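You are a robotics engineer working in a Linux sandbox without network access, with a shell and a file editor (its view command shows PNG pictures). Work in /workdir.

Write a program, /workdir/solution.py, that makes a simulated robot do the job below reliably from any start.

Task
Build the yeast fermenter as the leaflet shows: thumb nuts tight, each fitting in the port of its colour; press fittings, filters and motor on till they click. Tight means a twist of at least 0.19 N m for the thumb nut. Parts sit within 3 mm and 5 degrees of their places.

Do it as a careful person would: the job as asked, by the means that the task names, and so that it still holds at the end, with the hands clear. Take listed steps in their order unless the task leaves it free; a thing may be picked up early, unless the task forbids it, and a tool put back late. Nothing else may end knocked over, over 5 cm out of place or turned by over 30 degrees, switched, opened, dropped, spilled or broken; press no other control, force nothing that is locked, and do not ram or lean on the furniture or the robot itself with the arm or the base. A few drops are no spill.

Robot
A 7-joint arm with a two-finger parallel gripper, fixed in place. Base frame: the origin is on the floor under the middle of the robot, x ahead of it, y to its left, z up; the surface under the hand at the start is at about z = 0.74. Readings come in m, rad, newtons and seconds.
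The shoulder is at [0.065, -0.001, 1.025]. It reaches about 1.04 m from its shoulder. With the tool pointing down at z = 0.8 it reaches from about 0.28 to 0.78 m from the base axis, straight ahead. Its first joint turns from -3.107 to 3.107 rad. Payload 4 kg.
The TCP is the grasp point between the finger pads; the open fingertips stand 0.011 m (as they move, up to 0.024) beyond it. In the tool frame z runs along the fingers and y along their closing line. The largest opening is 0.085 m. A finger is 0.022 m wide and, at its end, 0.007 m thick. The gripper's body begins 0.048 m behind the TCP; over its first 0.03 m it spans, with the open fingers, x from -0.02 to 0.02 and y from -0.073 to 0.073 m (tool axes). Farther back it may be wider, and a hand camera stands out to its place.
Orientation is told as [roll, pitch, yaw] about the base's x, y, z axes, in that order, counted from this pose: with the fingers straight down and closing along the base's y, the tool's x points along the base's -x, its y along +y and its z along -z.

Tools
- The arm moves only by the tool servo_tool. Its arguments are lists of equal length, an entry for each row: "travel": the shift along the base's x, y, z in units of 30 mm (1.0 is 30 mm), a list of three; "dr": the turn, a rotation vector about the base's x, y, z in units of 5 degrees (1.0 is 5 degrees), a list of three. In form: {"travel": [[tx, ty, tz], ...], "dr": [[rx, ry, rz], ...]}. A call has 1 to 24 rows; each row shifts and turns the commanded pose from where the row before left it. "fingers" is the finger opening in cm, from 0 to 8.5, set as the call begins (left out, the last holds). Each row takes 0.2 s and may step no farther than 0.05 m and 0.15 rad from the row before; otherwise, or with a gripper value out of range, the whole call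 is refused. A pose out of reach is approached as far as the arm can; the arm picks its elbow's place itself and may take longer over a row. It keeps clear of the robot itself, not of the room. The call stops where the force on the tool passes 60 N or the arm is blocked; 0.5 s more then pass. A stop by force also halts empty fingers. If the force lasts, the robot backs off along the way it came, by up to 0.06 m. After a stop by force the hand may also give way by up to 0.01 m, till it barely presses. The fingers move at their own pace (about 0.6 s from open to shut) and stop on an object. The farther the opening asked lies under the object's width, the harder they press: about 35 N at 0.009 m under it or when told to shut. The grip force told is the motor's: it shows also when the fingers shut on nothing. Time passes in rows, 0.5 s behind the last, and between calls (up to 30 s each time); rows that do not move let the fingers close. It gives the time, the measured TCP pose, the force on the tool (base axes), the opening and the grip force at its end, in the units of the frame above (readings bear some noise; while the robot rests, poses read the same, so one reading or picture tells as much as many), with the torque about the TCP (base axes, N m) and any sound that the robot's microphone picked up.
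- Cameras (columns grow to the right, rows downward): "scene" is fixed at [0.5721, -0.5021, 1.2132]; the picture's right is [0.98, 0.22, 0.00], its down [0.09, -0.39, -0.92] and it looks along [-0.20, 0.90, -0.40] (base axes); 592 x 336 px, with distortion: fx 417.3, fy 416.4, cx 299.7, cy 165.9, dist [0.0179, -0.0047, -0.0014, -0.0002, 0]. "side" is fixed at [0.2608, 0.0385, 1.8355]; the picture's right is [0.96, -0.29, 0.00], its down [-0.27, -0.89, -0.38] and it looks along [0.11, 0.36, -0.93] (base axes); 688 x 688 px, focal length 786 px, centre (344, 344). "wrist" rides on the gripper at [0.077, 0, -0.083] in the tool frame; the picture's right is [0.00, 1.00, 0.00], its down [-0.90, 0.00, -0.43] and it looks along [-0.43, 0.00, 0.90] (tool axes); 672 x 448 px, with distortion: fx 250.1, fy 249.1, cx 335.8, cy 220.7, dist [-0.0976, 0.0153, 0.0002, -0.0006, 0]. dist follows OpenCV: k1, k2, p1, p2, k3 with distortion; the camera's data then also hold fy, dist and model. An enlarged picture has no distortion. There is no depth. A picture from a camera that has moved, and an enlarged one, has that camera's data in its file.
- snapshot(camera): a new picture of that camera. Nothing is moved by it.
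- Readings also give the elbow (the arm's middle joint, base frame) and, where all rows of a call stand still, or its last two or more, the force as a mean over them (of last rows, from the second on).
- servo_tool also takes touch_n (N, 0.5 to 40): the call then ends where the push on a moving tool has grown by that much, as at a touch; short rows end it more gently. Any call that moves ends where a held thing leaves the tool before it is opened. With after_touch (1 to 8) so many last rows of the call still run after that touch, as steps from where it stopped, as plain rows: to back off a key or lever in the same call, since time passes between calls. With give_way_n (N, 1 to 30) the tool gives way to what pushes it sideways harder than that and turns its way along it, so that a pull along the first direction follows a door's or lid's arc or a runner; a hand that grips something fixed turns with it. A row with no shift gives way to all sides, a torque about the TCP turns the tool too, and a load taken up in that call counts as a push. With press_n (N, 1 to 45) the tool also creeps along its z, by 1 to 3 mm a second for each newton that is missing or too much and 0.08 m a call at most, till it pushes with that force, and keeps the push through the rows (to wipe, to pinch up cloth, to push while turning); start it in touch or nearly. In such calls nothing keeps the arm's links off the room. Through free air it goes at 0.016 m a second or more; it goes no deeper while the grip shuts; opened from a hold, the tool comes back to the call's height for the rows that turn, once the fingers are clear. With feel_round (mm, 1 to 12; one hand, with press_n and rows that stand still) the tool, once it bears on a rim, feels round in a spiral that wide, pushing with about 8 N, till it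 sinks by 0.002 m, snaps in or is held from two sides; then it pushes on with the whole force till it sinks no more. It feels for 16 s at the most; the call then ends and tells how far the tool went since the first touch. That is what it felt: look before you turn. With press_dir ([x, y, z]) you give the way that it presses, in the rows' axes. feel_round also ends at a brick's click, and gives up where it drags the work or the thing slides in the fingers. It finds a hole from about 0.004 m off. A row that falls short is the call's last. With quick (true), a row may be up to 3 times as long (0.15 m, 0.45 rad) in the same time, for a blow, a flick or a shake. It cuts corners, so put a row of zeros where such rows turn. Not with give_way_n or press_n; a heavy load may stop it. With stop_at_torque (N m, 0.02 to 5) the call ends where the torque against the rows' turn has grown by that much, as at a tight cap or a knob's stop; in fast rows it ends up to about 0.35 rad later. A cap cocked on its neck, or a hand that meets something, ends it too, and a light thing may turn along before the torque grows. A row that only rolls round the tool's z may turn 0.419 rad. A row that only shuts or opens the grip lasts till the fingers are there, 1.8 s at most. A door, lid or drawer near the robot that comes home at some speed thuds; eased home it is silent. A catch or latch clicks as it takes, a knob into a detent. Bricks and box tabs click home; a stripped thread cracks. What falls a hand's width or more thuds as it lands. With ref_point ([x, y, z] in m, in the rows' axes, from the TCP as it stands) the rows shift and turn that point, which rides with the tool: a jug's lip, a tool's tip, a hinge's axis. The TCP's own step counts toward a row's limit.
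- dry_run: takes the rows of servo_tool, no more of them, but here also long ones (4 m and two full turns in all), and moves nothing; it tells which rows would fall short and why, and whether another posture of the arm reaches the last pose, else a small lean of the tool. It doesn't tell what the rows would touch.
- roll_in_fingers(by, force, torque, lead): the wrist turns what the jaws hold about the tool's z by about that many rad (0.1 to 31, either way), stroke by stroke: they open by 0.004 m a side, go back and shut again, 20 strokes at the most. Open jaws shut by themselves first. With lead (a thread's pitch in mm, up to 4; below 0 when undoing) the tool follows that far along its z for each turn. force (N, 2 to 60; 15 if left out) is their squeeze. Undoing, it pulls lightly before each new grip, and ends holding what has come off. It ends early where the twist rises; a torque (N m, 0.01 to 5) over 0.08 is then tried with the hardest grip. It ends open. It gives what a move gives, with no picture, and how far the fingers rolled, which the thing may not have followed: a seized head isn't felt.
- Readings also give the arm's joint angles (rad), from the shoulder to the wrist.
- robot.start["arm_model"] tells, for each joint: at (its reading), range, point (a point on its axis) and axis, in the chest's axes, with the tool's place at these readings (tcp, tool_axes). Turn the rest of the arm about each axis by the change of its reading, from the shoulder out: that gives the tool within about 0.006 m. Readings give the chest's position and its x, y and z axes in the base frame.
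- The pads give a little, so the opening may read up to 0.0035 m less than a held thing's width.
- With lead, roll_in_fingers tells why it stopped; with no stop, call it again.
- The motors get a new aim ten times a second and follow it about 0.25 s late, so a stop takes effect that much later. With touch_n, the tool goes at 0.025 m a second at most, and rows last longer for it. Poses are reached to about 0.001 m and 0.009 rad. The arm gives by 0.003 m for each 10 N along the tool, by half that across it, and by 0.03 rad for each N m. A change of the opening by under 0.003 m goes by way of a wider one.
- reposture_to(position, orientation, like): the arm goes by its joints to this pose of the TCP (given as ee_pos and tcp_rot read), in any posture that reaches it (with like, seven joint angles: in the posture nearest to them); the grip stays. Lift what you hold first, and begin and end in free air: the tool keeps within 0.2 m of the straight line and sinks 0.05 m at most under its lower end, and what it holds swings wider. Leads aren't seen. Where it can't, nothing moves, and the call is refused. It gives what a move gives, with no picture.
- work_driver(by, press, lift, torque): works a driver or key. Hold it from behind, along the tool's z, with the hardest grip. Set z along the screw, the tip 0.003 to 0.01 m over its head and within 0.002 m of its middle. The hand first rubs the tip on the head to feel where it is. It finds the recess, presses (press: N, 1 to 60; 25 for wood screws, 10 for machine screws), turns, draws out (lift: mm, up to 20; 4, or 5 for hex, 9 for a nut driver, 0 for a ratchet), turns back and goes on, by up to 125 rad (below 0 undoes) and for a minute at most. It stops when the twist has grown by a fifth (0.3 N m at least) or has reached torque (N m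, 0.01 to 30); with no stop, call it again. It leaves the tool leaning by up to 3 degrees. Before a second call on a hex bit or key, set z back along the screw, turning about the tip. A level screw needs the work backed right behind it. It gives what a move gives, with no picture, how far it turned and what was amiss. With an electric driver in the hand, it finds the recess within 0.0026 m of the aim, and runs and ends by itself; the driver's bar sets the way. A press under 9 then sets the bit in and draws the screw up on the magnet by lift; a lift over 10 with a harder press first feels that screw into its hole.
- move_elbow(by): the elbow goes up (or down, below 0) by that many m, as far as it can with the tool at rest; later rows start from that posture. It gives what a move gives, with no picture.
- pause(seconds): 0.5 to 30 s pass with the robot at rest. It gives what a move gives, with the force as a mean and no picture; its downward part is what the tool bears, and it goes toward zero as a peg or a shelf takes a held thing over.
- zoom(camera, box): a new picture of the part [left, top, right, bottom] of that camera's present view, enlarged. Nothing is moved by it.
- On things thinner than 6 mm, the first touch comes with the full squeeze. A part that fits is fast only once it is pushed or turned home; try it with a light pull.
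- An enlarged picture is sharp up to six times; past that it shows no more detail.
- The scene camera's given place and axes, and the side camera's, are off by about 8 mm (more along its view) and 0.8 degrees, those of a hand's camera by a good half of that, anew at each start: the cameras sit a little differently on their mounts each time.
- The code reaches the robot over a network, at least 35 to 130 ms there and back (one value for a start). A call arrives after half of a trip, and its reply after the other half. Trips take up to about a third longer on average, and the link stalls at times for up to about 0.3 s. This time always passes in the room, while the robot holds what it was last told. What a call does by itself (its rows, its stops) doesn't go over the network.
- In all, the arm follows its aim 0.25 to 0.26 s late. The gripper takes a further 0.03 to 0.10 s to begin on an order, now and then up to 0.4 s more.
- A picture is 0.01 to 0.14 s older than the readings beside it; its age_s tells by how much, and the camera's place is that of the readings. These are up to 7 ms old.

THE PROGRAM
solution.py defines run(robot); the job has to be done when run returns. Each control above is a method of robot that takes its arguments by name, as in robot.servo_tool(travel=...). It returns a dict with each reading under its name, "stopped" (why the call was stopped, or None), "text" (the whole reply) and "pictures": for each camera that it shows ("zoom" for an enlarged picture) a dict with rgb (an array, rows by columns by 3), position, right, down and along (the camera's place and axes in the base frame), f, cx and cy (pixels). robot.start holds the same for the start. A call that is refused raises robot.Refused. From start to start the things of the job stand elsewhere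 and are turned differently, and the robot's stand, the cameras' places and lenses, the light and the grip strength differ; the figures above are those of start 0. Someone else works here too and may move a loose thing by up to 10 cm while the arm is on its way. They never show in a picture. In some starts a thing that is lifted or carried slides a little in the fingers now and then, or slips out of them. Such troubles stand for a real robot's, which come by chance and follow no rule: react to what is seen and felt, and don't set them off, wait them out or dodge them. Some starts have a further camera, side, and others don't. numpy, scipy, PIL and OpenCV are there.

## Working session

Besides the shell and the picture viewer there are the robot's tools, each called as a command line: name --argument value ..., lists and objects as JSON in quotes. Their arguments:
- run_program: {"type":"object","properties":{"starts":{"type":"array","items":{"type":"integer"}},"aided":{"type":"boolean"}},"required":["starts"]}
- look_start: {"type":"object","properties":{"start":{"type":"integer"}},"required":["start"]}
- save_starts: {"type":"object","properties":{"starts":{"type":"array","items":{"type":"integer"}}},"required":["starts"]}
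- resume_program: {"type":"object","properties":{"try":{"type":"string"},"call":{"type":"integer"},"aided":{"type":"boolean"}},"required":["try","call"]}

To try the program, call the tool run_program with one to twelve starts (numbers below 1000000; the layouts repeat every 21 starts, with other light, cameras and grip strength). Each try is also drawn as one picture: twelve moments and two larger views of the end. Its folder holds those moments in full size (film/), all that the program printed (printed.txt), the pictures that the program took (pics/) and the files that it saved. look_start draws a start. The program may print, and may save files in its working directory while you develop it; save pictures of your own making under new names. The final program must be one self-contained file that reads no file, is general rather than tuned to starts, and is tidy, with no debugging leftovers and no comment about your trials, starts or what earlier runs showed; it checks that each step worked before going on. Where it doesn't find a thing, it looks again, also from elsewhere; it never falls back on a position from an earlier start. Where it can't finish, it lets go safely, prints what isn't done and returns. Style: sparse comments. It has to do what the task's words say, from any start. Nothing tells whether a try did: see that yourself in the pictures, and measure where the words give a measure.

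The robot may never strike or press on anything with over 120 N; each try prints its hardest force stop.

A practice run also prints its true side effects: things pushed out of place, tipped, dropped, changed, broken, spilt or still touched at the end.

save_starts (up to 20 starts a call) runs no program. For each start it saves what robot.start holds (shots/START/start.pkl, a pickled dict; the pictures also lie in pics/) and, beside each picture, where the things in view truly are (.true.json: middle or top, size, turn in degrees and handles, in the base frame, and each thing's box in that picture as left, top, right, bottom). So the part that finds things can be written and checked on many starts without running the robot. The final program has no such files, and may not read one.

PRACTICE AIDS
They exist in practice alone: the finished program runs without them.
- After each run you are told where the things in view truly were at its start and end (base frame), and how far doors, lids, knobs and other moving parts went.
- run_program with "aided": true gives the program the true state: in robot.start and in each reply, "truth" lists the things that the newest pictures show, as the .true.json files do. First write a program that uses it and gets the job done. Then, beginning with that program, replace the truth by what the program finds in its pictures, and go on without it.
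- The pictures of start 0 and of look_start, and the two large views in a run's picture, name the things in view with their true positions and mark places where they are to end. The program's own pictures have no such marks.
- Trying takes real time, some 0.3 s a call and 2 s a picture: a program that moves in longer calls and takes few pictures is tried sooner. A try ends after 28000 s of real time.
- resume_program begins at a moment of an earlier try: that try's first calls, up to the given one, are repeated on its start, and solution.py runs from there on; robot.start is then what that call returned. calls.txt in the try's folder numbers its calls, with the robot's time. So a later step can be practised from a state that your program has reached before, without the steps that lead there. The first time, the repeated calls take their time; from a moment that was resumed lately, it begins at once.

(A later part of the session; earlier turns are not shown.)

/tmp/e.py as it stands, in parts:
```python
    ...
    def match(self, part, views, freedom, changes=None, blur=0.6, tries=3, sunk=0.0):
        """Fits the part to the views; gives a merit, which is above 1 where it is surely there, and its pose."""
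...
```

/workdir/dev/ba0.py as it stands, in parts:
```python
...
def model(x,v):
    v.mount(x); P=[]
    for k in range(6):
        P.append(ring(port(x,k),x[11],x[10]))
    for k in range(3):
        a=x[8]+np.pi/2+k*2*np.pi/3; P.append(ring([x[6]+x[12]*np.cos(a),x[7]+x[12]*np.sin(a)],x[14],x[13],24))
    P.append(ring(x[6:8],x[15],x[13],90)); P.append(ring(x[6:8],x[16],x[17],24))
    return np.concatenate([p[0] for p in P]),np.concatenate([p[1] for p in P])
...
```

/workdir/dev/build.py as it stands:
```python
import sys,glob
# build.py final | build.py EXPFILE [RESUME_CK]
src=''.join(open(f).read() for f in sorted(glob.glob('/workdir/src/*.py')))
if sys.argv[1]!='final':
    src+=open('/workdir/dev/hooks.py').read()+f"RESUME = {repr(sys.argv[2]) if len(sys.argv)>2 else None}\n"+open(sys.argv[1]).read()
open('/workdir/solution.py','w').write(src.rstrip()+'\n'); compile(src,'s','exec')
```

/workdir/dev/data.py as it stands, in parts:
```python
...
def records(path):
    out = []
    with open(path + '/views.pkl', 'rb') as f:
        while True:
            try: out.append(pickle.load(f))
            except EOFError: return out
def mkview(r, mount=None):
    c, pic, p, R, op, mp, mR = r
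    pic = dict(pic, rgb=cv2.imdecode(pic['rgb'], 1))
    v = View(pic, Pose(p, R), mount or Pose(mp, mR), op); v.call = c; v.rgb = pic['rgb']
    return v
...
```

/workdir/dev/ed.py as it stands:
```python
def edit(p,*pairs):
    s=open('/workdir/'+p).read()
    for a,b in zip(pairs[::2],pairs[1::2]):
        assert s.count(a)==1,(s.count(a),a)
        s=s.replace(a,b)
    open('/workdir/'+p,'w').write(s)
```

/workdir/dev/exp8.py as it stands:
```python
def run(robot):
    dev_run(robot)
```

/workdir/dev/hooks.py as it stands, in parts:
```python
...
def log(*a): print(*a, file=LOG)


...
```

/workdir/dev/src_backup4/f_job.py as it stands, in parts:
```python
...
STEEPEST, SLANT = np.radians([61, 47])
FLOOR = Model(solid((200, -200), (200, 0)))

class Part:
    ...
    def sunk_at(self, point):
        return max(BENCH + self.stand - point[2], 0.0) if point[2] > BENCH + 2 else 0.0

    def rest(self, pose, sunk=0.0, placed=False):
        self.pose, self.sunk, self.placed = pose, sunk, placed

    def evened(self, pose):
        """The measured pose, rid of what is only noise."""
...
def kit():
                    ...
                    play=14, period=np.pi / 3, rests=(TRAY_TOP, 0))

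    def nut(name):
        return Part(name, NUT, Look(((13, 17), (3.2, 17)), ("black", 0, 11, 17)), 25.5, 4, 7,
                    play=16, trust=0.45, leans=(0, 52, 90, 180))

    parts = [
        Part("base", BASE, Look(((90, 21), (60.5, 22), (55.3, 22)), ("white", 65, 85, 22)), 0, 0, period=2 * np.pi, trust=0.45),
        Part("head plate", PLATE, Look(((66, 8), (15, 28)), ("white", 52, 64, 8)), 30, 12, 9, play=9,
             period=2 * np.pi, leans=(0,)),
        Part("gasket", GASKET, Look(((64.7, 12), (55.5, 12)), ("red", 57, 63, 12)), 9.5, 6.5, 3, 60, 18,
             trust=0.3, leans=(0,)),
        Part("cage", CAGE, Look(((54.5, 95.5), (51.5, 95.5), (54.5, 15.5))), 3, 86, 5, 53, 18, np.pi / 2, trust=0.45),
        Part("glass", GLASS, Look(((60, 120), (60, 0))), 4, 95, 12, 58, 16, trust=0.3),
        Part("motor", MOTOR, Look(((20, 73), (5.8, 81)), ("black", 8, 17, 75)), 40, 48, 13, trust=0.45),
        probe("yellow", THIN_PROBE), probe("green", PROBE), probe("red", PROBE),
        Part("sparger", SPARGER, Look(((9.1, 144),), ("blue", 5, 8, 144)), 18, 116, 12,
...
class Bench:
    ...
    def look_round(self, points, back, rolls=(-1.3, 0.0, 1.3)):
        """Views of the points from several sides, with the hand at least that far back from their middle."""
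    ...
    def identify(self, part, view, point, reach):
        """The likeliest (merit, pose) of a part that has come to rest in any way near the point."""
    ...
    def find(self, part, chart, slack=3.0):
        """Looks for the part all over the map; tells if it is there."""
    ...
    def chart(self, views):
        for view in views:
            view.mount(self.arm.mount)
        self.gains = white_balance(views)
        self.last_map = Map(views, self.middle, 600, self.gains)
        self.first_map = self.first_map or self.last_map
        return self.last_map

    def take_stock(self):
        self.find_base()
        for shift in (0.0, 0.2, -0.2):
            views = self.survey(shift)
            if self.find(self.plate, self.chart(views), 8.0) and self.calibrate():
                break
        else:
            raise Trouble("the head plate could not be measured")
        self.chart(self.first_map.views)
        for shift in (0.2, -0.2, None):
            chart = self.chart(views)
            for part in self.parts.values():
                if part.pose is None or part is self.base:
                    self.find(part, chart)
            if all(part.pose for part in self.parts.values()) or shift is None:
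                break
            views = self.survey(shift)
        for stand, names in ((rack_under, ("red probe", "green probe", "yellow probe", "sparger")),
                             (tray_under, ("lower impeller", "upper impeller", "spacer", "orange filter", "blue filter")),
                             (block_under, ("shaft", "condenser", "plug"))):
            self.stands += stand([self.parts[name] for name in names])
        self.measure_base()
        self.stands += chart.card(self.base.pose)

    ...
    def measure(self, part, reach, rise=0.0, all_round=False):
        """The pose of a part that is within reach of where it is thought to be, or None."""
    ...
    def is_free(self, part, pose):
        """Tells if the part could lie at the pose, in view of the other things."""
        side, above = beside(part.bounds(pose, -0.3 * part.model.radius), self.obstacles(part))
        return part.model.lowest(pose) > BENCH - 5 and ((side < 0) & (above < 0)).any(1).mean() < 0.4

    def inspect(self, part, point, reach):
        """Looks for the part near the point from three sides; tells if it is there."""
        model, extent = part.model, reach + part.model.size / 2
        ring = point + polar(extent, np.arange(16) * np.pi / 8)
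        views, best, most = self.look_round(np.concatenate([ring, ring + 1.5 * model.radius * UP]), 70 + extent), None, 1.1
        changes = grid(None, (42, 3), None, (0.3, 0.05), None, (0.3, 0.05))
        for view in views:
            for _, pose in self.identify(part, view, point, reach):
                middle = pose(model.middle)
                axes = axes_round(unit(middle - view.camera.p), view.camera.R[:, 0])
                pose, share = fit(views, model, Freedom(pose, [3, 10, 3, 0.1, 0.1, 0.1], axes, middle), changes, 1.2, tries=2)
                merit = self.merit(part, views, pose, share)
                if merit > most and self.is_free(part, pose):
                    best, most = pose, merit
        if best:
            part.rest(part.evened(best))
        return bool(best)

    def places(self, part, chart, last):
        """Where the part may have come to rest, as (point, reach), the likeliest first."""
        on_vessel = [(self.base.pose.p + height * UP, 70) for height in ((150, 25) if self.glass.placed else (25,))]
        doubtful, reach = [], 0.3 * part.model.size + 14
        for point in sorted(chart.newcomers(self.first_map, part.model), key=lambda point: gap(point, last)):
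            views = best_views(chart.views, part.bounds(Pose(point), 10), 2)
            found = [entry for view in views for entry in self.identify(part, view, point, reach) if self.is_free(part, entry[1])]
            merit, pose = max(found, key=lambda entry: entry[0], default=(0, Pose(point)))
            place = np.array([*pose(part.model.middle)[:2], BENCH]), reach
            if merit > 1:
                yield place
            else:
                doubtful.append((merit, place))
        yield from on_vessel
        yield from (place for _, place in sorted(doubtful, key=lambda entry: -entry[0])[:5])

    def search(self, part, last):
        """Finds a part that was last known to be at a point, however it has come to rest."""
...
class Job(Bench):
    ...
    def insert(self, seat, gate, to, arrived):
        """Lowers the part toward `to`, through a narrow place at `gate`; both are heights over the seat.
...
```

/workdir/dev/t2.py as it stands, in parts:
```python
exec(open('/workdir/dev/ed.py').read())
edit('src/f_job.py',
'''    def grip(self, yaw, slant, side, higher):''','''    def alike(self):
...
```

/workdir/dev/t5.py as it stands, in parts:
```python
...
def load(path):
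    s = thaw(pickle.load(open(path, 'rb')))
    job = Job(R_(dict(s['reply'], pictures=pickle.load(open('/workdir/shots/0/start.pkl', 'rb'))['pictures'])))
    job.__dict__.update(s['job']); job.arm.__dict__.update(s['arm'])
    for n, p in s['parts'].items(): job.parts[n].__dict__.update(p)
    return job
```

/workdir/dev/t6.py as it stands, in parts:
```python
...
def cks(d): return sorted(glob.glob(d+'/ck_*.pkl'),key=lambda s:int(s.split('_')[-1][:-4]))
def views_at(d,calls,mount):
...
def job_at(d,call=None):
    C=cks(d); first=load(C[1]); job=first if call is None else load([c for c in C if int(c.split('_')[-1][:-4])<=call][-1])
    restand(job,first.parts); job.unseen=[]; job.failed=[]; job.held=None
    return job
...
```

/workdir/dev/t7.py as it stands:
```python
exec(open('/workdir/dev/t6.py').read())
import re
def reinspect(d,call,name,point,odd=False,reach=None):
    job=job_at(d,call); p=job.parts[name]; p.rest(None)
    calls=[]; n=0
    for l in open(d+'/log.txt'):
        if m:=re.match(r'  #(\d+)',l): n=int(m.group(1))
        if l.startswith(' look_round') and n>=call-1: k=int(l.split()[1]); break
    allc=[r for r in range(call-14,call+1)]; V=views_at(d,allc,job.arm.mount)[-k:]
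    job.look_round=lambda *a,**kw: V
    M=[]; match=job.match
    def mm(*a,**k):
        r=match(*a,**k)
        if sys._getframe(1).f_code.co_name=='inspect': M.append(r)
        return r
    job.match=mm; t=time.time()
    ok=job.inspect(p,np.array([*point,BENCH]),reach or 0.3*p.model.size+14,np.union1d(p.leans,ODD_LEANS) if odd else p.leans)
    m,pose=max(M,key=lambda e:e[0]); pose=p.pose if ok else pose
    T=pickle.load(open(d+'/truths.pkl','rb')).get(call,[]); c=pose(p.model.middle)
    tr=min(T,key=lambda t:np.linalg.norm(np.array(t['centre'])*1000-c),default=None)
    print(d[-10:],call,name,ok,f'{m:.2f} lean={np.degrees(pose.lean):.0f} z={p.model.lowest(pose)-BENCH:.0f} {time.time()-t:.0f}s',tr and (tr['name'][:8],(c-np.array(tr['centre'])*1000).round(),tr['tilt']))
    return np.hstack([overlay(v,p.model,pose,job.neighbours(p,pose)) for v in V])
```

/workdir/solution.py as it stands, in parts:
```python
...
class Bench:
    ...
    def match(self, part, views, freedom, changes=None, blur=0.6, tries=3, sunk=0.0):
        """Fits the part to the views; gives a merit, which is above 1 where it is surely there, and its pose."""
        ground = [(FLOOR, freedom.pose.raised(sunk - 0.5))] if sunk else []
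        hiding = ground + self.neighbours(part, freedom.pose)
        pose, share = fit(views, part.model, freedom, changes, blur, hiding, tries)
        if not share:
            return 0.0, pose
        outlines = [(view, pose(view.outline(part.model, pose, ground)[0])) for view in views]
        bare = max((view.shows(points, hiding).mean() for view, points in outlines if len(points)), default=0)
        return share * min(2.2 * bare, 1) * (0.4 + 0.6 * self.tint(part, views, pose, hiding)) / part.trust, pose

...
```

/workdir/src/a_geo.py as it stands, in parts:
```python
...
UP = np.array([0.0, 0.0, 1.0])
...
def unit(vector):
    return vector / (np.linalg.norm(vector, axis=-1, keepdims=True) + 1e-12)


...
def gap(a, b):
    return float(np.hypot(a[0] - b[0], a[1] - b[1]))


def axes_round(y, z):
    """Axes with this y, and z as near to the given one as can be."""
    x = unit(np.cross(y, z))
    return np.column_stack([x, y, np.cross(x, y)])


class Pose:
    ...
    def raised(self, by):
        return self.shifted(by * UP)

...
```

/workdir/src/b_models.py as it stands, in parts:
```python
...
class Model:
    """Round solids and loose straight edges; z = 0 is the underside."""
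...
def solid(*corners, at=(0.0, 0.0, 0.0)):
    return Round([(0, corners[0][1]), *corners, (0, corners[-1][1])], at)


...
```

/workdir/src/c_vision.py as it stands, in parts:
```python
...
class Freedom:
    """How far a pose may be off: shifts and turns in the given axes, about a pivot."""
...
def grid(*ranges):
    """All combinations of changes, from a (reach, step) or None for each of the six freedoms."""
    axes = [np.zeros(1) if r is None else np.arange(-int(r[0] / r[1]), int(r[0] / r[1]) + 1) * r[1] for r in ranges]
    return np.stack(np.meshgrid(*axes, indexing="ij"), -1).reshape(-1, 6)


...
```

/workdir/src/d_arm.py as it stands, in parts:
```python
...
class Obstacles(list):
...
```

View /tmp/m.jpg

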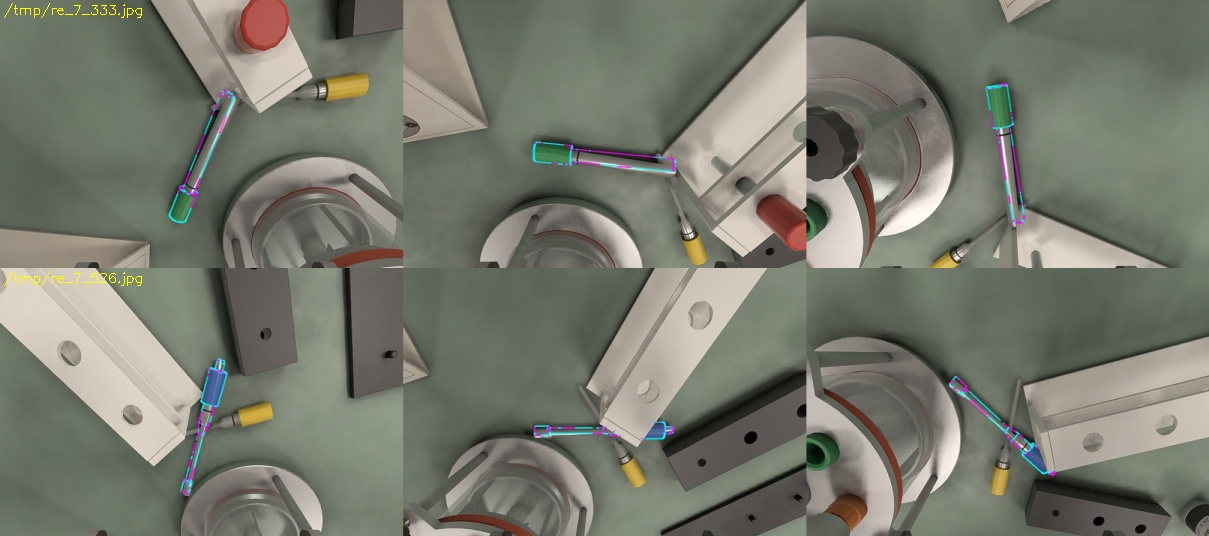

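```bash
cd /workdir; python3 - <<'E'
import sys; sys.path.insert(0,'/workdir/dev')
from ed import edit
s=open('/workdir/src/f_job.py').read()
i=s.index('        views, best, most = self.look_round(np.conc'); j=s.index('    def places(')
edit('src/f_job.py',s[i:j],'''        views = self.look_round(np.concatenate([ring, ring + 1.5 * model.radius * UP]), 70 + extent)
        coarse = grid(None, (42, 3), None, (0.3, 0.05), None, (0.3, 0.05))
        fine = grid((3, 1.5), (6, 3), (3, 1.5), (0.07, 0.017), None, (0.07, 0.017))
        best, most = None, 1.05
        for view in views:
            for _, pose in self.identify(part, view, point, reach, leans):
                axes = axes_round(unit(pose(model.middle) - view.camera.p), view.camera.R[:, 0])
                for changes, blur in ((coarse, 1.2), (fine, 0.7)):
                    freedom = Freedom(pose, [3, 10, 3, 0.1, 0.1, 0.1], axes, pose(model.middle))
                    merit, pose = self.match(part, views, freedom, changes, blur, 2)
                    if merit > most and self.is_free(part, pose):
                        best, most = pose, merit
                    if merit < 0.7 * most:
                        break
        if best:
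            part.rest(part.evened(best))
        return bool(best)

''')
E
cat > /tmp/t.py <<'E'
exec(open('/workdir/dev/t7.py').read())
T=open('runs/022_start7/log.txt').read()
for call,name in ((333,'green probe'),(526,'sparger')):
    m=re.search(rf' inspect {name} @{call} \[ *(-?\d+)\. +(-?\d+)\.\]',T); reinspect('runs/022_start7',call,name,[float(m.group(1)),float(m.group(2))])
for d in ('runs/022_start4','runs/022_start2','runs/022_start9'):
    job=job_at(d); V=views_at(d,[c for _,c in job.first_map[1]],job.arm.mount); job.first_map=None; chart=job.chart(V); old={n:p.pose for n,p in job.parts.items()}
    job.stands=Obstacles(); t=time.time(); ex=job.examine; M={}
    def e(part,*a):
        r=ex(part,*a); M[part.name]=max(M.get(part.name,0),r[0]); return r
    job.examine=e
    for n,p in job.parts.items():
        if n not in ('base','head plate'): p.rest(None)
    for n,p in job.parts.items():
        if p.pose is None or n=='base': job.find(p,chart)
    print(d,f'{time.time()-t:.0f}s',{n:round(float(m),2) for n,m in M.items() if m<1.25},[(n,p.pose and p.pose.p.round()) for n,p in job.parts.items() if p.pose is None or gap(p.pose.p,old[n].p)>1.5])
E
timeout 570 python3 /tmp/t.py 2>&1 | tail; python3 dev/build.py dev/exp8.py
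```

```text
022_start7 333 green probe True 1.56 lean=93 z=0 9s ('oxygen p', array([-0., -0., -1.]), 93)
022_start7 526 sparger True 1.12 lean=89 z=0 12s ('sparger ', array([ 1., -1., -3.]), 92)
runs/022_start4 18s {'red probe': 1.11, 'sparger': 1.12, 'plug': 1.15} [('plug', array([652., 110., 740.]))]
runs/022_start2 19s {'yellow probe': 1.2, 'sparger': 1.16} [('lower impeller', array([522., 146., 748.])), ('upper impeller', array([466., 202., 748.])), ('nut 1', array([373., 544., 740.])), ('nut 2', array([381., 236., 740.]))]
runs/022_start9 18s {'yellow probe': 1.05, 'green probe': 0.86, 'red probe': 1.04, 'sparger': 1.14, 'plug': 1.21, 'condenser': 1.24} []
```

```bash
cd /workdir; python3 - <<'E'
import sys; sys.path.insert(0,'/workdir/dev')
from ed import edit
edit('src/f_job.py','FLOOR = Model(solid((200, -200), (200, 0)))','FLOOR = Model(solid((200, 0), (200, 200)))','freedom.pose.raised(sunk - 0.5))]','freedom.pose.raised(sunk - FLOOR.height))]')
E
sed -i '/^for call,name in/,+1d' /tmp/t.py; timeout 570 python3 /tmp/t.py 2>&1 | tail
cat > /tmp/t2.py <<'E'
exec(open('/workdir/dev/t7.py').read())
# re-run the recorded single-view measurements with the new code
out={}
for d in ('runs/022_start4','runs/022_start7','runs/022_start0','runs/020_start5'):
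    F=[f for f in pickle.load(open(d+'/fits.pkl','rb')) if f['who']=='measure' and len(f['views'])==1 and f['share']>0.3]; seen=set(); R={r[0]:r for r in records(d) if r[0] in {f['views'][0][0] for f in F}}
    C=[int(c.split('_')[-1][:-4]) for c in cks(d)]
    for f in F:
        call=f['views'][0][0]; seated=f['spread'][2]>0
        k=(f['model'],seated,max(c for c in C if c<call))
        if k in seen: continue
        seen.add(k); job=job_at(d,call-1); tag=pickle.load(open(f'{d}/ck_{k[2]}.pkl','rb'))['tag']
        if tag not in job.parts or job.parts[tag].model is not globals()[f['model']]: continue
        p=job.parts[tag]; p.rest(Pose(*f['start']),p.stem if seated else p.sunk_at(f['start'][0]))
        v=mkview(R[call]); job.arm.view_of=lambda b:v; M=[]; match=job.match
        job.match=lambda *a,**kw:(M.append(match(*a,**kw)),M[-1])[1]
        job.measure(p,0.2,8) if seated else job.measure(p,9)
        out.setdefault((f['model'],seated),[]).append(f"{M[-1][0]:.2f}"+('' if abs(M[-1][1].p-f['pose'][0]).max()<1 else str((M[-1][1].p-f['pose'][0]).round())))
for k,v in out.items(): print(k,' '.join(v))
E
timeout 500 python3 /tmp/t2.py 2>&1 | tail -34 | cut -c1-150
```

```text
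runs/022_start4 23s {'plug': 1.15} [('plug', array([652., 110., 740.]))]
runs/022_start2 19s {} [('lower impeller', array([522., 146., 748.])), ('upper impeller', array([466., 202., 748.])), ('nut 1', array([373., 544., 740.])), ('nut 2', array([381., 236., 740.]))]
runs/022_start9 18s {} []
('SHAFT', np.False_) 1.65 1.66 1.54 1.66
('SHAFT', np.True_) 1.67 1.69 1.70 1.69
('IMPELLER', np.False_) 1.52 1.43 1.46 1.44 1.48 1.47 1.40 1.41
('IMPELLER', np.True_) 1.49 1.46 1.34 1.38 1.41 1.25 1.48 1.37
('SPACER', np.False_) 1.66 1.64 1.72 1.58
('SPACER', np.True_) 1.69 1.77 1.78 1.72
('GLASS', np.False_) 1.82 1.75 1.63 1.82
('GLASS', np.True_) 2.22 2.45 2.57 2.43
('CAGE', np.False_) 1.55 1.59 1.62 1.43
('CAGE', np.True_) 1.19 1.30 1.45 1.16
('GASKET', np.False_) 2.22 2.26 2.10 2.51
('GASKET', np.True_) 2.68 2.40 2.41 2.52
('PLATE', np.False_) 1.56 1.57 1.56 1.61
('PLATE', np.True_) 1.56 1.49 1.54 1.54
('NUT', np.False_) 1.40 1.50 1.39 1.56 1.43 1.47 1.70 1.27 1.54 1.44 1.60 1.52
('NUT', np.True_) 1.62 1.48 1.32 1.47 1.57 1.40 1.69 1.39 1.50[-1.  0. -2.] 1.28[-1. -0. -3.] 1.50[-1. -0. -2.]
('THIN_PROBE', np.False_) 1.67 1.62
('THIN_PROBE', np.True_) 1.71
('PROBE', np.False_) 1.55 1.52 1.39 1.46
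('PLUG', np.False_) 0.89 1.60
('CONDENSER', np.False_) 1.48 1.60
('CONDENSER', np.True_) 1.60 1.62
('SPARGER', np.False_) 1.63 1.71
('FILTER', np.False_) 1.61 1.63
('FILTER', np.True_) 1.47
('PROBE', np.True_) 1.36
('PLUG', np.True_) 1.57
```

```bash
cd /workdir; python3 dev/build.py dev/exp8.py; df -h /workdir | tail -1
```

```text
/dev/vda        252G  4.9G   77G   6% /
```

run_program --starts '[100,101,102,103,104,105,106,107,108,109,110,111]' --aided true

```text
start 100: the program ran to its end; ended at 1352 s after 436 calls; force stops 0; side effects: none; picture: runs/023_start100/film.png
truly, at the start (base frame, m): stirrer shaft middle [0.622, 0.178, 0.811], turned -68.0 degrees; impeller middle [0.491, 0.063, 0.755], turned -36.0 degrees; impeller middle [0.556, 0.016, 0.755], turned -36.0 degrees; spacer sleeve middle [0.604, -0.02, 0.762], turned -36.0 degrees; glass cylinder middle [0.356, 0.498, 0.8], turned 56.0 degrees; baffle cage middle [0.212, 0.663, 0.79], turned 134.0 degrees; rim gasket middle [0.03, 0.517, 0.746], turned 113.0 degrees; head plate middle [0.207, 0.37, 0.754], turned -33.0 degrees; thumb nut middle [0.577, 0.386, 0.748], turned -135.0 degrees; thumb nut middle [0.54, 0.235, 0.748], turned 73.0 degrees; thumb nut middle [0.498, -0.06, 0.748], turned -148.0 degrees; acidity probe middle [0.657, 0.35, 0.829], turned -33.0 degrees; oxygen probe middle [0.699, 0.323, 0.829], turned -33.0 degrees; temperature probe middle [0.741, 0.296, 0.829], turned -33.0 degrees; sparger tube middle [0.783, 0.268, 0.829], turned -33.0 degrees; condenser middle [0.643, 0.127, 0.792], turned -68.0 degrees
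truly, at the end (base frame, m): stirrer shaft middle [0.453, 0.325, 0.837], turned -38.0 degrees; impeller middle [0.453, 0.326, 0.853], turned 15.0 degrees; impeller middle [0.453, 0.326, 0.811], turned 15.0 degrees; spacer sleeve middle [0.453, 0.325, 0.832], turned 25.0 degrees; glass cylinder middle [0.453, 0.327, 0.822], turned 22.0 degrees; baffle cage middle [0.452, 0.327, 0.82], turned 132.0 degrees; rim gasket middle [0.455, 0.326, 0.879], turned 69.0 degrees; head plate middle [0.461, 0.334, 0.899], turned -45.0 degrees; thumb nut middle [0.38, 0.352, 0.901], turned -109.0 degrees; thumb nut middle [0.507, 0.38, 0.901], turned 86.0 degrees; thumb nut middle [0.479, 0.253, 0.901], turned -87.0 degrees; acidity probe middle [0.414, 0.316, 0.87], turned -35.0 degrees; oxygen probe middle [0.491, 0.336, 0.87], turned -80.0 degrees; temperature probe middle [0.463, 0.365, 0.87], turned -18.0 degrees; sparger tube middle [0.425, 0.354, 0.87], turned -4.0 degrees; condenser middle [0.481, 0.298, 0.923], turned -38.0 degrees
END 3183s cpu 64 ['#188 the fingers do not get round the nut 1']

start 101: the program ran to its end; ended at 1440 s after 470 calls; force stops 0; side effects: none; picture: runs/023_start101/film.png
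truly, at the start (base frame, m): stirrer shaft middle [0.451, 0.261, 0.811], turned -28.0 degrees; impeller middle [0.346, 0.195, 0.755], turned -37.0 degrees; impeller middle [0.41, 0.147, 0.755], turned -37.0 degrees; spacer sleeve middle [0.458, 0.111, 0.762], turned -37.0 degrees; glass cylinder middle [0.298, 0.657, 0.8], turned -144.0 degrees; baffle cage middle [0.147, 0.721, 0.79], turned 134.0 degrees; rim gasket middle [-0.039, 0.673, 0.746], turned -110.0 degrees; head plate middle [0.11, 0.506, 0.754], turned -30.0 degrees; thumb nut middle [0.495, 0.507, 0.748], turned 148.0 degrees; thumb nut middle [0.234, 0.562, 0.748], turned 29.0 degrees; thumb nut middle [0.199, 0.363, 0.748], turned -83.0 degrees; acidity probe middle [0.63, 0.392, 0.829], turned -49.0 degrees; oxygen probe middle [0.663, 0.354, 0.829], turned -49.0 degrees; temperature probe middle [0.696, 0.317, 0.829], turned -49.0 degrees; sparger tube middle [0.729, 0.279, 0.829], turned -49.0 degrees; condenser middle [0.499, 0.236, 0.792], turned -28.0 degrees
truly, at the end (base frame, m): stirrer shaft middle [0.347, 0.432, 0.837], turned 2.0 degrees; impeller middle [0.347, 0.432, 0.853], turned -105.0 degrees; impeller middle [0.346, 0.432, 0.811], turned 15.0 degrees; spacer sleeve middle [0.347, 0.432, 0.832], turned 45.0 degrees; glass cylinder middle [0.346, 0.432, 0.822], turned 171.0 degrees; baffle cage middle [0.346, 0.434, 0.82], turned -134.0 degrees; rim gasket middle [0.346, 0.433, 0.879], turned 175.0 degrees; head plate middle [0.354, 0.44, 0.899], turned -45.0 degrees; thumb nut middle [0.373, 0.359, 0.901], turned 136.0 degrees; thumb nut middle [0.274, 0.458, 0.901], turned -1.0 degrees; thumb nut middle [0.401, 0.486, 0.901], turned 143.0 degrees; acidity probe middle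 [0.308, 0.421, 0.87], turned -48.0 degrees; oxygen probe middle [0.385, 0.442, 0.87], turned -94.0 degrees; temperature probe middle [0.356, 0.47, 0.87], turned -19.0 degrees; sparger tube middle [0.318, 0.46, 0.87], turned -93.0 degrees; condenser middle [0.375, 0.404, 0.923], turned -12.0 degrees
END 3393s cpu 76 ['#103 the arm stopped on its way: stopped in row 7: the held thing left the ']

start 102: the program ran to its end; ended at 1401 s after 456 calls; force stops 0; side effects: none; picture: runs/023_start102/film.png
truly, at the start (base frame, m): stirrer shaft middle [0.482, -0.148, 0.811], turned -65.0 degrees; impeller middle [0.372, -0.099, 0.755], turned -89.0 degrees; impeller middle [0.373, -0.179, 0.755], turned -89.0 degrees; spacer sleeve middle [0.373, -0.239, 0.762], turned -89.0 degrees; glass cylinder middle [0.564, 0.281, 0.8], turned 106.0 degrees; baffle cage middle [0.569, 0.453, 0.79], turned 134.0 degrees; rim gasket middle [0.32, 0.51, 0.746], turned -123.0 degrees; head plate middle [0.386, 0.291, 0.754], turned -86.0 degrees; thumb nut middle [0.375, 0.048, 0.748], turned 162.0 degrees; thumb nut middle [0.286, -0.179, 0.748], turned -75.0 degrees; thumb nut middle [0.267, 0.32, 0.748], turned -102.0 degrees; acidity probe middle [0.619, -0.131, 0.829], turned -86.0 degrees; oxygen probe middle [0.623, -0.181, 0.829], turned -86.0 degrees; temperature probe middle [0.626, -0.231, 0.829], turned -86.0 degrees; sparger tube middle [0.629, -0.281, 0.829], turned -86.0 degrees; condenser middle [0.505, -0.198, 0.792], turned -65.0 degrees
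truly, at the end (base frame, m): stirrer shaft middle [0.5, 0.06, 0.837], turned -46.0 degrees; impeller middle [0.5, 0.06, 0.853], turned -91.0 degrees; impeller middle [0.5, 0.06, 0.811], turned -34.0 degrees; spacer sleeve middle [0.5, 0.06, 0.832], turned 5.0 degrees; glass cylinder middle [0.5, 0.059, 0.822], turned 79.0 degrees; baffle cage middle [0.5, 0.06, 0.82], turned -179.0 degrees; rim gasket middle [0.499, 0.06, 0.879], turned -171.0 degrees; head plate middle [0.512, 0.061, 0.899], turned -90.0 degrees; thumb nut middle [0.577, 0.06, 0.901], turned 145.0 degrees; thumb nut middle [0.467, -0.01, 0.901], turned -18.0 degrees; thumb nut middle [0.468, 0.13, 0.901], turned -159.0 degrees; acidity probe middle [0.466, 0.081, 0.87], turned -86.0 degrees; oxygen probe middle [0.535, 0.04, 0.87], turned -132.0 degrees; temperature probe middle [0.535, 0.08, 0.87], turned -41.0 degrees; sparger tube middle [0.501, 0.101, 0.87], turned 33.0 degrees; condenser middle [0.5, 0.021, 0.923], turned -35.0 degrees
END 3253s cpu 76 []

start 103: the program ran to its end; ended at 1349 s after 445 calls; force stops 0; side effects: none; picture: runs/023_start103/film.png
truly, at the start (base frame, m): stirrer shaft middle [0.49, 0.219, 0.811], turned -47.0 degrees; impeller middle [0.445, 0.113, 0.755], turned -41.0 degrees; impeller middle [0.506, 0.061, 0.755], turned -41.0 degrees; spacer sleeve middle [0.551, 0.022, 0.762], turned -41.0 degrees; glass cylinder middle [0.318, 0.562, 0.8], turned -60.0 degrees; baffle cage middle [0.171, 0.691, 0.79], turned 149.0 degrees; rim gasket middle [0.039, 0.558, 0.746], turned -35.0 degrees; head plate middle [0.178, 0.426, 0.754], turned -58.0 degrees; thumb nut middle [0.272, 0.249, 0.748], turned -110.0 degrees;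 thumb nut middle [0.274, 0.316, 0.748], turned -149.0 degrees; thumb nut middle [0.467, -0.02, 0.748], turned -122.0 degrees; acidity probe middle [0.614, 0.274, 0.829], turned -44.0 degrees; oxygen probe middle [0.65, 0.239, 0.829], turned -44.0 degrees; temperature probe middle [0.685, 0.204, 0.829], turned -44.0 degrees; sparger tube middle [0.721, 0.169, 0.829], turned -44.0 degrees; condenser middle [0.528, 0.179, 0.792], turned -47.0 degrees
truly, at the end (base frame, m): stirrer shaft middle [0.417, 0.361, 0.837], turned -32.0 degrees; impeller middle [0.418, 0.36, 0.853], turned 15.0 degrees; impeller middle [0.417, 0.36, 0.811], turned 15.0 degrees; spacer sleeve middle [0.417, 0.361, 0.832], turned 4.0 degrees; glass cylinder middle [0.417, 0.361, 0.822], turned -78.0 degrees; baffle cage middle [0.417, 0.362, 0.82], turned 42.0 degrees; rim gasket middle [0.416, 0.362, 0.879], turned -62.0 degrees; head plate middle [0.426, 0.369, 0.899], turned -45.0 degrees; thumb nut middle [0.472, 0.415, 0.901], turned 139.0 degrees; thumb nut middle [0.345, 0.387, 0.901], turned 115.0 degrees; thumb nut middle [0.443, 0.288, 0.901], turned -58.0 degrees; acidity probe middle [0.379, 0.35, 0.87], turned -30.0 degrees; oxygen probe middle [0.456, 0.371, 0.87], turned -59.0 degrees; temperature probe middle [0.428, 0.399, 0.87], turned 1.0 degrees; sparger tube middle [0.389, 0.389, 0.87], turned 46.0 degrees; condenser middle [0.446, 0.332, 0.923], turned -16.0 degrees
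END 3284s cpu 71 ['#115 the arm stopped on its way: stopped in row 8: the held thing left the ']

start 104: the program ran to its end; ended at 1157 s after 346 calls; force stops 0; side effects: none; picture: runs/023_start104/film.png
truly, at the start (base frame, m): stirrer shaft middle [0.485, 0.319, 0.811], turned -35.0 degrees; impeller middle [0.319, 0.263, 0.755], turned -44.0 degrees; impeller middle [0.377, 0.208, 0.755], turned -44.0 degrees; spacer sleeve middle [0.42, 0.167, 0.762], turned -44.0 degrees; glass cylinder middle [0.263, 0.671, 0.8], turned -103.0 degrees; baffle cage middle [0.125, 0.779, 0.79], turned 136.0 degrees; rim gasket middle [-0.009, 0.688, 0.746], turned 145.0 degrees; head plate middle [0.153, 0.521, 0.754], turned -45.0 degrees; thumb nut middle [0.29, 0.336, 0.748], turned -52.0 degrees; thumb nut middle [0.057, 0.585, 0.748], turned 114.0 degrees; thumb nut middle [0.553, 0.49, 0.748], turned 175.0 degrees; acidity probe middle [0.658, 0.383, 0.829], turned -61.0 degrees; oxygen probe middle [0.682, 0.339, 0.829], turned -61.0 degrees; temperature probe middle [0.706, 0.295, 0.829], turned -61.0 degrees; sparger tube middle [0.73, 0.251, 0.829], turned -61.0 degrees; condenser middle [0.53, 0.287, 0.792], turned -35.0 degrees
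truly, at the end (base frame, m): stirrer shaft middle [0.382, 0.467, 0.837], turned -5.0 degrees; impeller middle [0.382, 0.466, 0.853], turned -45.0 degrees; impeller middle [0.382, 0.467, 0.811], turned -45.0 degrees; spacer sleeve middle [0.382, 0.467, 0.832], turned 18.0 degrees; glass cylinder middle [0.383, 0.467, 0.822], turned -101.0 degrees; baffle cage middle [0.383, 0.469, 0.82], turned 45.0 degrees; rim gasket middle [0.382, 0.467, 0.879], turned 116.0 degrees; head plate middle [0.391, 0.475, 0.899], turned -45.0 degrees; thumb nut middle [0.31, 0.493, 0.901], turned -140.0 degrees; thumb nut middle [0.436, 0.521, 0.901], turned -13.0 degrees; thumb nut middle [0.408, 0.394, 0.901], turned -164.0 degrees; acidity probe middle [0.658, 0.383, 0.829], turned -61.0 degrees; oxygen probe middle [0.518, 0.369, 0.748], turned 72.0 degrees; temperature probe middle [0.393, 0.506, 0.87], turned -31.0 degrees; sparger tube middle [0.73, 0.251, 0.829], turned -61.0 degrees; condenser middle [0.53, 0.287, 0.792], turned -35.0 degrees
GAVE UP at green probe 2975s cpu 69 ['#298 the arm stopped on its way: stopped in row 12: the held thing left the', '#332 there is no way to reach the green probe', '#334 there is no way to reach the green probe', '#336 there is no way to reach the green probe']

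start 105: the program ran to its end; ended at 1310 s after 418 calls; force stops 0; side effects: none; picture: runs/023_start105/film.png
truly, at the start (base frame, m): stirrer shaft middle [0.497, 0.311, 0.811], turned -17.0 degrees; impeller middle [0.44, 0.197, 0.755], turned -40.0 degrees; impeller middle [0.502, 0.146, 0.755], turned -40.0 degrees; spacer sleeve middle [0.548, 0.108, 0.762], turned -40.0 degrees; glass cylinder middle [0.264, 0.624, 0.8], turned 78.0 degrees; baffle cage middle [0.12, 0.773, 0.79], turned -152.0 degrees; rim gasket middle [-0.019, 0.613, 0.746], turned 8.0 degrees; head plate middle [0.129, 0.486, 0.754], turned -45.0 degrees; thumb nut middle [0.381, 0.279, 0.748], turned 121.0 degrees; thumb nut middle [0.218, 0.37, 0.748], turned -42.0 degrees; thumb nut middle [0.052, 0.401, 0.748], turned -41.0 degrees; acidity probe middle [0.57, 0.494, 0.829], turned -44.0 degrees; oxygen probe middle [0.606, 0.459, 0.829], turned -44.0 degrees; temperature probe middle [0.642, 0.424, 0.829], turned -44.0 degrees; sparger tube middle [0.677, 0.389, 0.829], turned -44.0 degrees; condenser middle [0.549, 0.294, 0.792], turned -17.0 degrees
truly, at the end (base frame, m): stirrer shaft middle [0.347, 0.431, 0.837], turned 12.0 degrees; impeller middle [0.346, 0.432, 0.853], turned -45.0 degrees; impeller middle [0.347, 0.431, 0.811], turned 14.0 degrees; spacer sleeve middle [0.347, 0.432, 0.832], turned 28.0 degrees; glass cylinder middle [0.347, 0.432, 0.822], turned 49.0 degrees; baffle cage middle [0.347, 0.432, 0.82], turned -135.0 degrees; rim gasket middle [0.348, 0.432, 0.879], turned -20.0 degrees; head plate middle [0.355, 0.44, 0.899], turned -45.0 degrees; thumb nut middle [0.274, 0.458, 0.901], turned 136.0 degrees; thumb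 nut middle [0.401, 0.486, 0.901], turned 109.0 degrees; thumb nut middle [0.373, 0.359, 0.901], turned -93.0 degrees; acidity probe middle [0.308, 0.422, 0.87], turned -45.0 degrees; oxygen probe middle [0.385, 0.443, 0.87], turned -104.0 degrees; temperature probe middle [0.357, 0.471, 0.87], turned -15.0 degrees; sparger tube middle [0.318, 0.46, 0.87], turned -45.0 degrees; condenser middle [0.375, 0.404, 0.923], turned -2.0 degrees
END 3131s cpu 63 []

start 106: the program ran to its end; ended at 1312 s after 414 calls; force stops 0; side effects: none; picture: runs/023_start106/film.png
truly, at the start (base frame, m): stirrer shaft middle [0.462, -0.113, 0.811], turned -69.0 degrees; impeller middle [0.358, -0.106, 0.755], turned -88.0 degrees; impeller middle [0.36, -0.186, 0.755], turned -88.0 degrees; spacer sleeve middle [0.362, -0.246, 0.762], turned -88.0 degrees; glass cylinder middle [0.585, 0.28, 0.8], turned -90.0 degrees; baffle cage middle [0.608, 0.469, 0.79], turned -13.0 degrees; rim gasket middle [0.353, 0.457, 0.746], turned 58.0 degrees; head plate middle [0.373, 0.261, 0.754], turned -86.0 degrees; thumb nut middle [0.306, 0.022, 0.748], turned 24.0 degrees; thumb nut middle [0.348, -0.028, 0.748], turned 156.0 degrees; thumb nut middle [0.361, 0.112, 0.748], turned -157.0 degrees; acidity probe middle [0.658, -0.188, 0.829], turned -112.0 degrees; oxygen probe middle [0.639, -0.234, 0.829], turned -112.0 degrees; temperature probe middle [0.621, -0.28, 0.829], turned -112.0 degrees; sparger tube middle [0.602, -0.327, 0.829], turned -112.0 degrees; condenser middle [0.481, -0.165, 0.792], turned -69.0 degrees
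truly, at the end (base frame, m): stirrer shaft middle [0.5, 0.06, 0.837], turned -39.0 degrees; impeller middle [0.5, 0.06, 0.853], turned -88.0 degrees; impeller middle [0.5, 0.06, 0.811], turned -30.0 degrees; spacer sleeve middle [0.499, 0.06, 0.832], turned -29.0 degrees; glass cylinder middle [0.501, 0.06, 0.822], turned -122.0 degrees; baffle cage middle [0.501, 0.06, 0.82], turned -177.0 degrees; rim gasket middle [0.501, 0.061, 0.879], turned -18.0 degrees; head plate middle [0.512, 0.06, 0.899], turned -90.0 degrees; thumb nut middle [0.467, -0.01, 0.901], turned 52.0 degrees; thumb nut middle [0.468, 0.13, 0.901], turned -142.0 degrees; thumb nut middle [0.577, 0.06, 0.901], turned 5.0 degrees; acidity probe middle [0.465, 0.08, 0.87], turned -113.0 degrees; oxygen probe middle [0.535, 0.04, 0.87], turned -158.0 degrees; temperature probe middle [0.535, 0.08, 0.87], turned -67.0 degrees; sparger tube middle [0.5, 0.1, 0.87], turned -22.0 degrees; condenser middle [0.5, 0.02, 0.923], turned -55.0 degrees
END 3117s cpu 62 []

start 107: the program ran to its end; ended at 1300 s after 419 calls; force stops 0; side effects: none; picture: runs/023_start107/film.png
truly, at the start (base frame, m): stirrer shaft middle [0.542, 0.279, 0.811], turned -37.0 degrees; impeller middle [0.466, 0.202, 0.755], turned -45.0 degrees; impeller middle [0.523, 0.146, 0.755], turned -45.0 degrees; spacer sleeve middle [0.565, 0.103, 0.762], turned -45.0 degrees; glass cylinder middle [0.345, 0.643, 0.8], turned 135.0 degrees; baffle cage middle [0.223, 0.733, 0.79], turned -56.0 degrees; rim gasket middle [0.069, 0.622, 0.746], turned -46.0 degrees; head plate middle [0.223, 0.485, 0.754], turned -39.0 degrees; thumb nut middle [0.378, 0.154, 0.748], turned 79.0 degrees;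 thumb nut middle [0.373, 0.543, 0.748], turned 50.0 degrees; thumb nut middle [0.381, 0.236, 0.748], turned -78.0 degrees; acidity probe middle [0.624, 0.366, 0.829], turned -44.0 degrees; oxygen probe middle [0.66, 0.331, 0.829], turned -44.0 degrees; temperature probe middle [0.696, 0.296, 0.829], turned -44.0 degrees; sparger tube middle [0.731, 0.261, 0.829], turned -44.0 degrees; condenser middle [0.586, 0.246, 0.792], turned -37.0 degrees
truly, at the end (base frame, m): stirrer shaft middle [0.452, 0.396, 0.837], turned -22.0 degrees; impeller middle [0.453, 0.396, 0.811], turned -46.0 degrees; impeller middle [0.452, 0.397, 0.853], turned -46.0 degrees; spacer sleeve middle [0.453, 0.396, 0.832], turned 23.0 degrees; glass cylinder middle [0.452, 0.397, 0.822], turned 93.0 degrees; baffle cage middle [0.452, 0.397, 0.82], turned 136.0 degrees; rim gasket middle [0.453, 0.397, 0.879], turned -105.0 degrees; head plate middle [0.461, 0.405, 0.899], turned -45.0 degrees; thumb nut middle [0.479, 0.324, 0.901], turned 81.0 degrees; thumb nut middle [0.38, 0.422, 0.901], turned 9.0 degrees; thumb nut middle [0.507, 0.45, 0.901], turned -153.0 degrees; acidity probe middle [0.414, 0.386, 0.87], turned -47.0 degrees; oxygen probe middle [0.491, 0.407, 0.87], turned -93.0 degrees; temperature probe middle [0.463, 0.435, 0.87], turned -30.0 degrees; sparger tube middle [0.425, 0.425, 0.87], turned -31.0 degrees; condenser middle [0.481, 0.368, 0.923], turned -21.0 degrees
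END 3166s cpu 63 []

start 108: the program ran to its end; ended at 1353 s after 417 calls; force stops 0; side effects: none; picture: runs/023_start108/film.png
truly, at the start (base frame, m): stirrer shaft middle [0.461, 0.245, 0.811], turned -46.0 degrees; impeller middle [0.35, 0.211, 0.755], turned -56.0 degrees; impeller middle [0.395, 0.145, 0.755], turned -56.0 degrees; spacer sleeve middle [0.429, 0.095, 0.762], turned -56.0 degrees; glass cylinder middle [0.239, 0.625, 0.8], turned -123.0 degrees; baffle cage middle [0.07, 0.691, 0.79], turned -122.0 degrees; rim gasket middle [-0.093, 0.596, 0.746], turned 88.0 degrees; head plate middle [0.122, 0.504, 0.754], turned -45.0 degrees; thumb nut middle [0.293, 0.285, 0.748], turned 146.0 degrees; thumb nut middle [0.189, 0.375, 0.748], turned -175.0 degrees; thumb nut middle [0.111, 0.355, 0.748], turned -134.0 degrees; acidity probe middle [0.562, 0.347, 0.829], turned -45.0 degrees; oxygen probe middle [0.598, 0.312, 0.829], turned -45.0 degrees; temperature probe middle [0.633, 0.277, 0.829], turned -45.0 degrees; sparger tube middle [0.669, 0.242, 0.829], turned -45.0 degrees; condenser middle [0.5, 0.206, 0.792], turned -46.0 degrees
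truly, at the end (base frame, m): stirrer shaft middle [0.347, 0.431, 0.837], turned -15.0 degrees; impeller middle [0.346, 0.431, 0.853], turned -45.0 degrees; impeller middle [0.346, 0.432, 0.811], turned -46.0 degrees; spacer sleeve middle [0.347, 0.432, 0.832], turned 22.0 degrees; glass cylinder middle [0.348, 0.432, 0.822], turned -153.0 degrees; baffle cage middle [0.347, 0.433, 0.82], turned 136.0 degrees; rim gasket middle [0.347, 0.432, 0.879], turned 30.0 degrees; head plate middle [0.354, 0.44, 0.899], turned -45.0 degrees; thumb nut middle [0.274, 0.458, 0.901], turned 174.0 degrees; thumb nut middle [0.401, 0.486, 0.901], turned 84.0 degrees; thumb nut middle [0.373, 0.359, 0.901], turned -171.0 degrees; acidity probe middle [0.308, 0.422, 0.87], turned -30.0 degrees; oxygen probe middle [0.385, 0.442, 0.87], turned -90.0 degrees; temperature probe middle [0.357, 0.471, 0.87], turned 1.0 degrees; sparger tube middle [0.318, 0.46, 0.87], turned 46.0 degrees; condenser middle [0.375, 0.404, 0.923], turned -30.0 degrees
END 3217s cpu 62 ['#1 reposture_to was refused: it found no way there; nothing moved', '#2 reposture_to was refused: it found no way there; nothing moved', '#3 reposture_to was refused: it found no way there; nothing moved', '#4 reposture_to was refused: it found no way there; nothing moved']

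start 109: the program ran to its end; ended at 1304 s after 402 calls; force stops 0; side effects: none; picture: runs/023_start109/film.png
truly, at the start (base frame, m): stirrer shaft middle [0.548, 0.219, 0.811], turned -45.0 degrees; impeller middle [0.46, 0.085, 0.755], turned -43.0 degrees; impeller middle [0.518, 0.031, 0.755], turned -43.0 degrees; spacer sleeve middle [0.562, -0.01, 0.762], turned -43.0 degrees; glass cylinder middle [0.332, 0.566, 0.8], turned -21.0 degrees; baffle cage middle [0.197, 0.666, 0.79], turned -123.0 degrees; rim gasket middle [0.059, 0.502, 0.746], turned 140.0 degrees; head plate middle [0.222, 0.381, 0.754], turned -46.0 degrees; thumb nut middle [0.358, 0.224, 0.748], turned 51.0 degrees; thumb nut middle [0.416, 0.164, 0.748], turned 44.0 degrees; thumb nut middle [0.363, 0.143, 0.748], turned -121.0 degrees; acidity probe middle [0.685, 0.21, 0.829], turned -47.0 degrees; oxygen probe middle [0.719, 0.174, 0.829], turned -47.0 degrees; temperature probe middle [0.753, 0.137, 0.829], turned -47.0 degrees; sparger tube middle [0.788, 0.101, 0.829], turned -47.0 degrees; condenser middle [0.587, 0.18, 0.792], turned -45.0 degrees
truly, at the end (base frame, m): stirrer shaft middle [0.452, 0.325, 0.837], turned -31.0 degrees; impeller middle [0.453, 0.325, 0.853], turned 15.0 degrees; impeller middle [0.453, 0.325, 0.811], turned 15.0 degrees; spacer sleeve middle [0.453, 0.325, 0.832], turned 2.0 degrees; glass cylinder middle [0.453, 0.326, 0.822], turned -35.0 degrees; baffle cage middle [0.453, 0.326, 0.82], turned 133.0 degrees; rim gasket middle [0.453, 0.326, 0.879], turned 110.0 degrees; head plate middle [0.461, 0.334, 0.899], turned -45.0 degrees; thumb nut middle [0.507, 0.379, 0.901], turned -101.0 degrees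; thumb nut middle [0.38, 0.352, 0.901], turned 68.0 degrees; thumb nut middle [0.479, 0.253, 0.901], turned -123.0 degrees; acidity probe middle [0.414, 0.316, 0.87], turned -17.0 degrees; oxygen probe middle [0.491, 0.336, 0.87], turned -77.0 degrees; temperature probe middle [0.463, 0.364, 0.87], turned -17.0 degrees; sparger tube middle [0.424, 0.354, 0.87], turned -32.0 degrees; condenser middle [0.481, 0.297, 0.923], turned -16.0 degrees
END 3084s cpu 66 []

start 110: the program ran to its end; ended at 1479 s after 487 calls; force stops 0; side effects: none; picture: runs/023_start110/film.png
truly, at the start (base frame, m): stirrer shaft middle [0.479, -0.315, 0.811], turned -93.0 degrees; impeller middle [0.376, -0.275, 0.755], turned -89.0 degrees; impeller middle [0.378, -0.355, 0.755], turned -89.0 degrees; spacer sleeve middle [0.379, -0.415, 0.762], turned -89.0 degrees; glass cylinder middle [0.573, 0.094, 0.8], turned 77.0 degrees; baffle cage middle [0.579, 0.269, 0.79], turned 66.0 degrees; rim gasket middle [0.395, 0.332, 0.746], turned -32.0 degrees; head plate middle [0.368, 0.131, 0.754], turned -98.0 degrees; thumb nut middle [0.303, -0.04, 0.748], turned -101.0 degrees; thumb nut middle [0.285, -0.355, 0.748], turned -56.0 degrees; thumb nut middle [0.331, -0.144, 0.748], turned -2.0 degrees; acidity probe middle [0.58, -0.289, 0.829], turned -85.0 degrees; oxygen probe middle [0.584, -0.339, 0.829], turned -85.0 degrees; temperature probe middle [0.588, -0.389, 0.829], turned -85.0 degrees; sparger tube middle [0.593, -0.439, 0.829], turned -85.0 degrees; condenser middle [0.476, -0.37, 0.792], turned -93.0 degrees
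truly, at the end (base frame, m): stirrer shaft middle [0.5, -0.09, 0.837], turned -77.0 degrees; impeller middle [0.5, -0.09, 0.853], turned -30.0 degrees; impeller middle [0.5, -0.09, 0.811], turned -33.0 degrees; spacer sleeve middle [0.5, -0.09, 0.832], turned -32.0 degrees; glass cylinder middle [0.5, -0.089, 0.822], turned 64.0 degrees; baffle cage middle [0.5, -0.09, 0.82], turned 90.0 degrees; rim gasket middle [0.501, -0.09, 0.879], turned -92.0 degrees; head plate middle [0.512, -0.09, 0.899], turned -90.0 degrees; thumb nut middle [0.468, -0.02, 0.901], turned -128.0 degrees; thumb nut middle [0.468, -0.16, 0.901], turned -26.0 degrees; thumb nut middle [0.577, -0.09, 0.901], turned -68.0 degrees; acidity probe middle [0.466, -0.07, 0.87], turned -70.0 degrees; oxygen probe middle [0.535, -0.11, 0.87], turned -115.0 degrees; temperature probe middle [0.535, -0.07, 0.87], turned -41.0 degrees; sparger tube middle [0.501, -0.05, 0.87], turned -160.0 degrees; condenser middle [0.501, -0.13, 0.923], turned -49.0 degrees
END 3420s cpu 84 ['#186 the arm stopped on its way: stopped in row 10: the held thing left the']

start 111: the program ran to its end; ended at 1327 s after 409 calls; force stops 0; side effects: none; picture: runs/023_start111/film.png
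truly, at the start (base frame, m): stirrer shaft middle [0.43, 0.286, 0.811], turned -47.0 degrees; impeller middle [0.305, 0.266, 0.755], turned -54.0 degrees; impeller middle [0.351, 0.201, 0.755], turned -54.0 degrees; spacer sleeve middle [0.386, 0.152, 0.762], turned -54.0 degrees; glass cylinder middle [0.222, 0.641, 0.8], turned 55.0 degrees; baffle cage middle [0.14, 0.766, 0.79], turned 43.0 degrees; rim gasket middle [-0.016, 0.609, 0.746], turned 135.0 degrees; head plate middle [0.119, 0.503, 0.754], turned -39.0 degrees; thumb nut middle [0.092, 0.359, 0.748], turned -86.0 degrees; thumb nut middle [0.231, 0.318, 0.748], turned 151.0 degrees; thumb nut middle [0.193, 0.368, 0.748], turned 83.0 degrees; acidity probe middle [0.632, 0.392, 0.829], turned -76.0 degrees; oxygen probe middle [0.644, 0.343, 0.829], turned -76.0 degrees; temperature probe middle [0.656, 0.295, 0.829], turned -76.0 degrees; sparger tube middle [0.669, 0.246, 0.829], turned -76.0 degrees; condenser middle [0.467, 0.245, 0.792], turned -47.0 degrees
truly, at the end (base frame, m): stirrer shaft middle [0.347, 0.431, 0.837], turned -33.0 degrees; impeller middle [0.346, 0.431, 0.853], turned -45.0 degrees; impeller middle [0.346, 0.432, 0.811], turned -46.0 degrees; spacer sleeve middle [0.346, 0.432, 0.832], turned 27.0 degrees; glass cylinder middle [0.346, 0.431, 0.822], turned 25.0 degrees; baffle cage middle [0.347, 0.432, 0.82], turned -45.0 degrees; rim gasket middle [0.347, 0.432, 0.879], turned 105.0 degrees; head plate middle [0.355, 0.44, 0.899], turned -45.0 degrees; thumb nut middle [0.373, 0.359, 0.901], turned -142.0 degrees; thumb nut middle [0.274, 0.458, 0.901], turned 91.0 degrees; thumb nut middle [0.401, 0.486, 0.901], turned -41.0 degrees; acidity probe middle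 [0.308, 0.422, 0.87], turned -76.0 degrees; oxygen probe middle [0.385, 0.442, 0.87], turned -121.0 degrees; temperature probe middle [0.357, 0.471, 0.87], turned -61.0 degrees; sparger tube middle [0.318, 0.46, 0.87], turned -105.0 degrees; condenser middle [0.375, 0.404, 0.923], turned -32.0 degrees
END 3199s cpu 62 []
```

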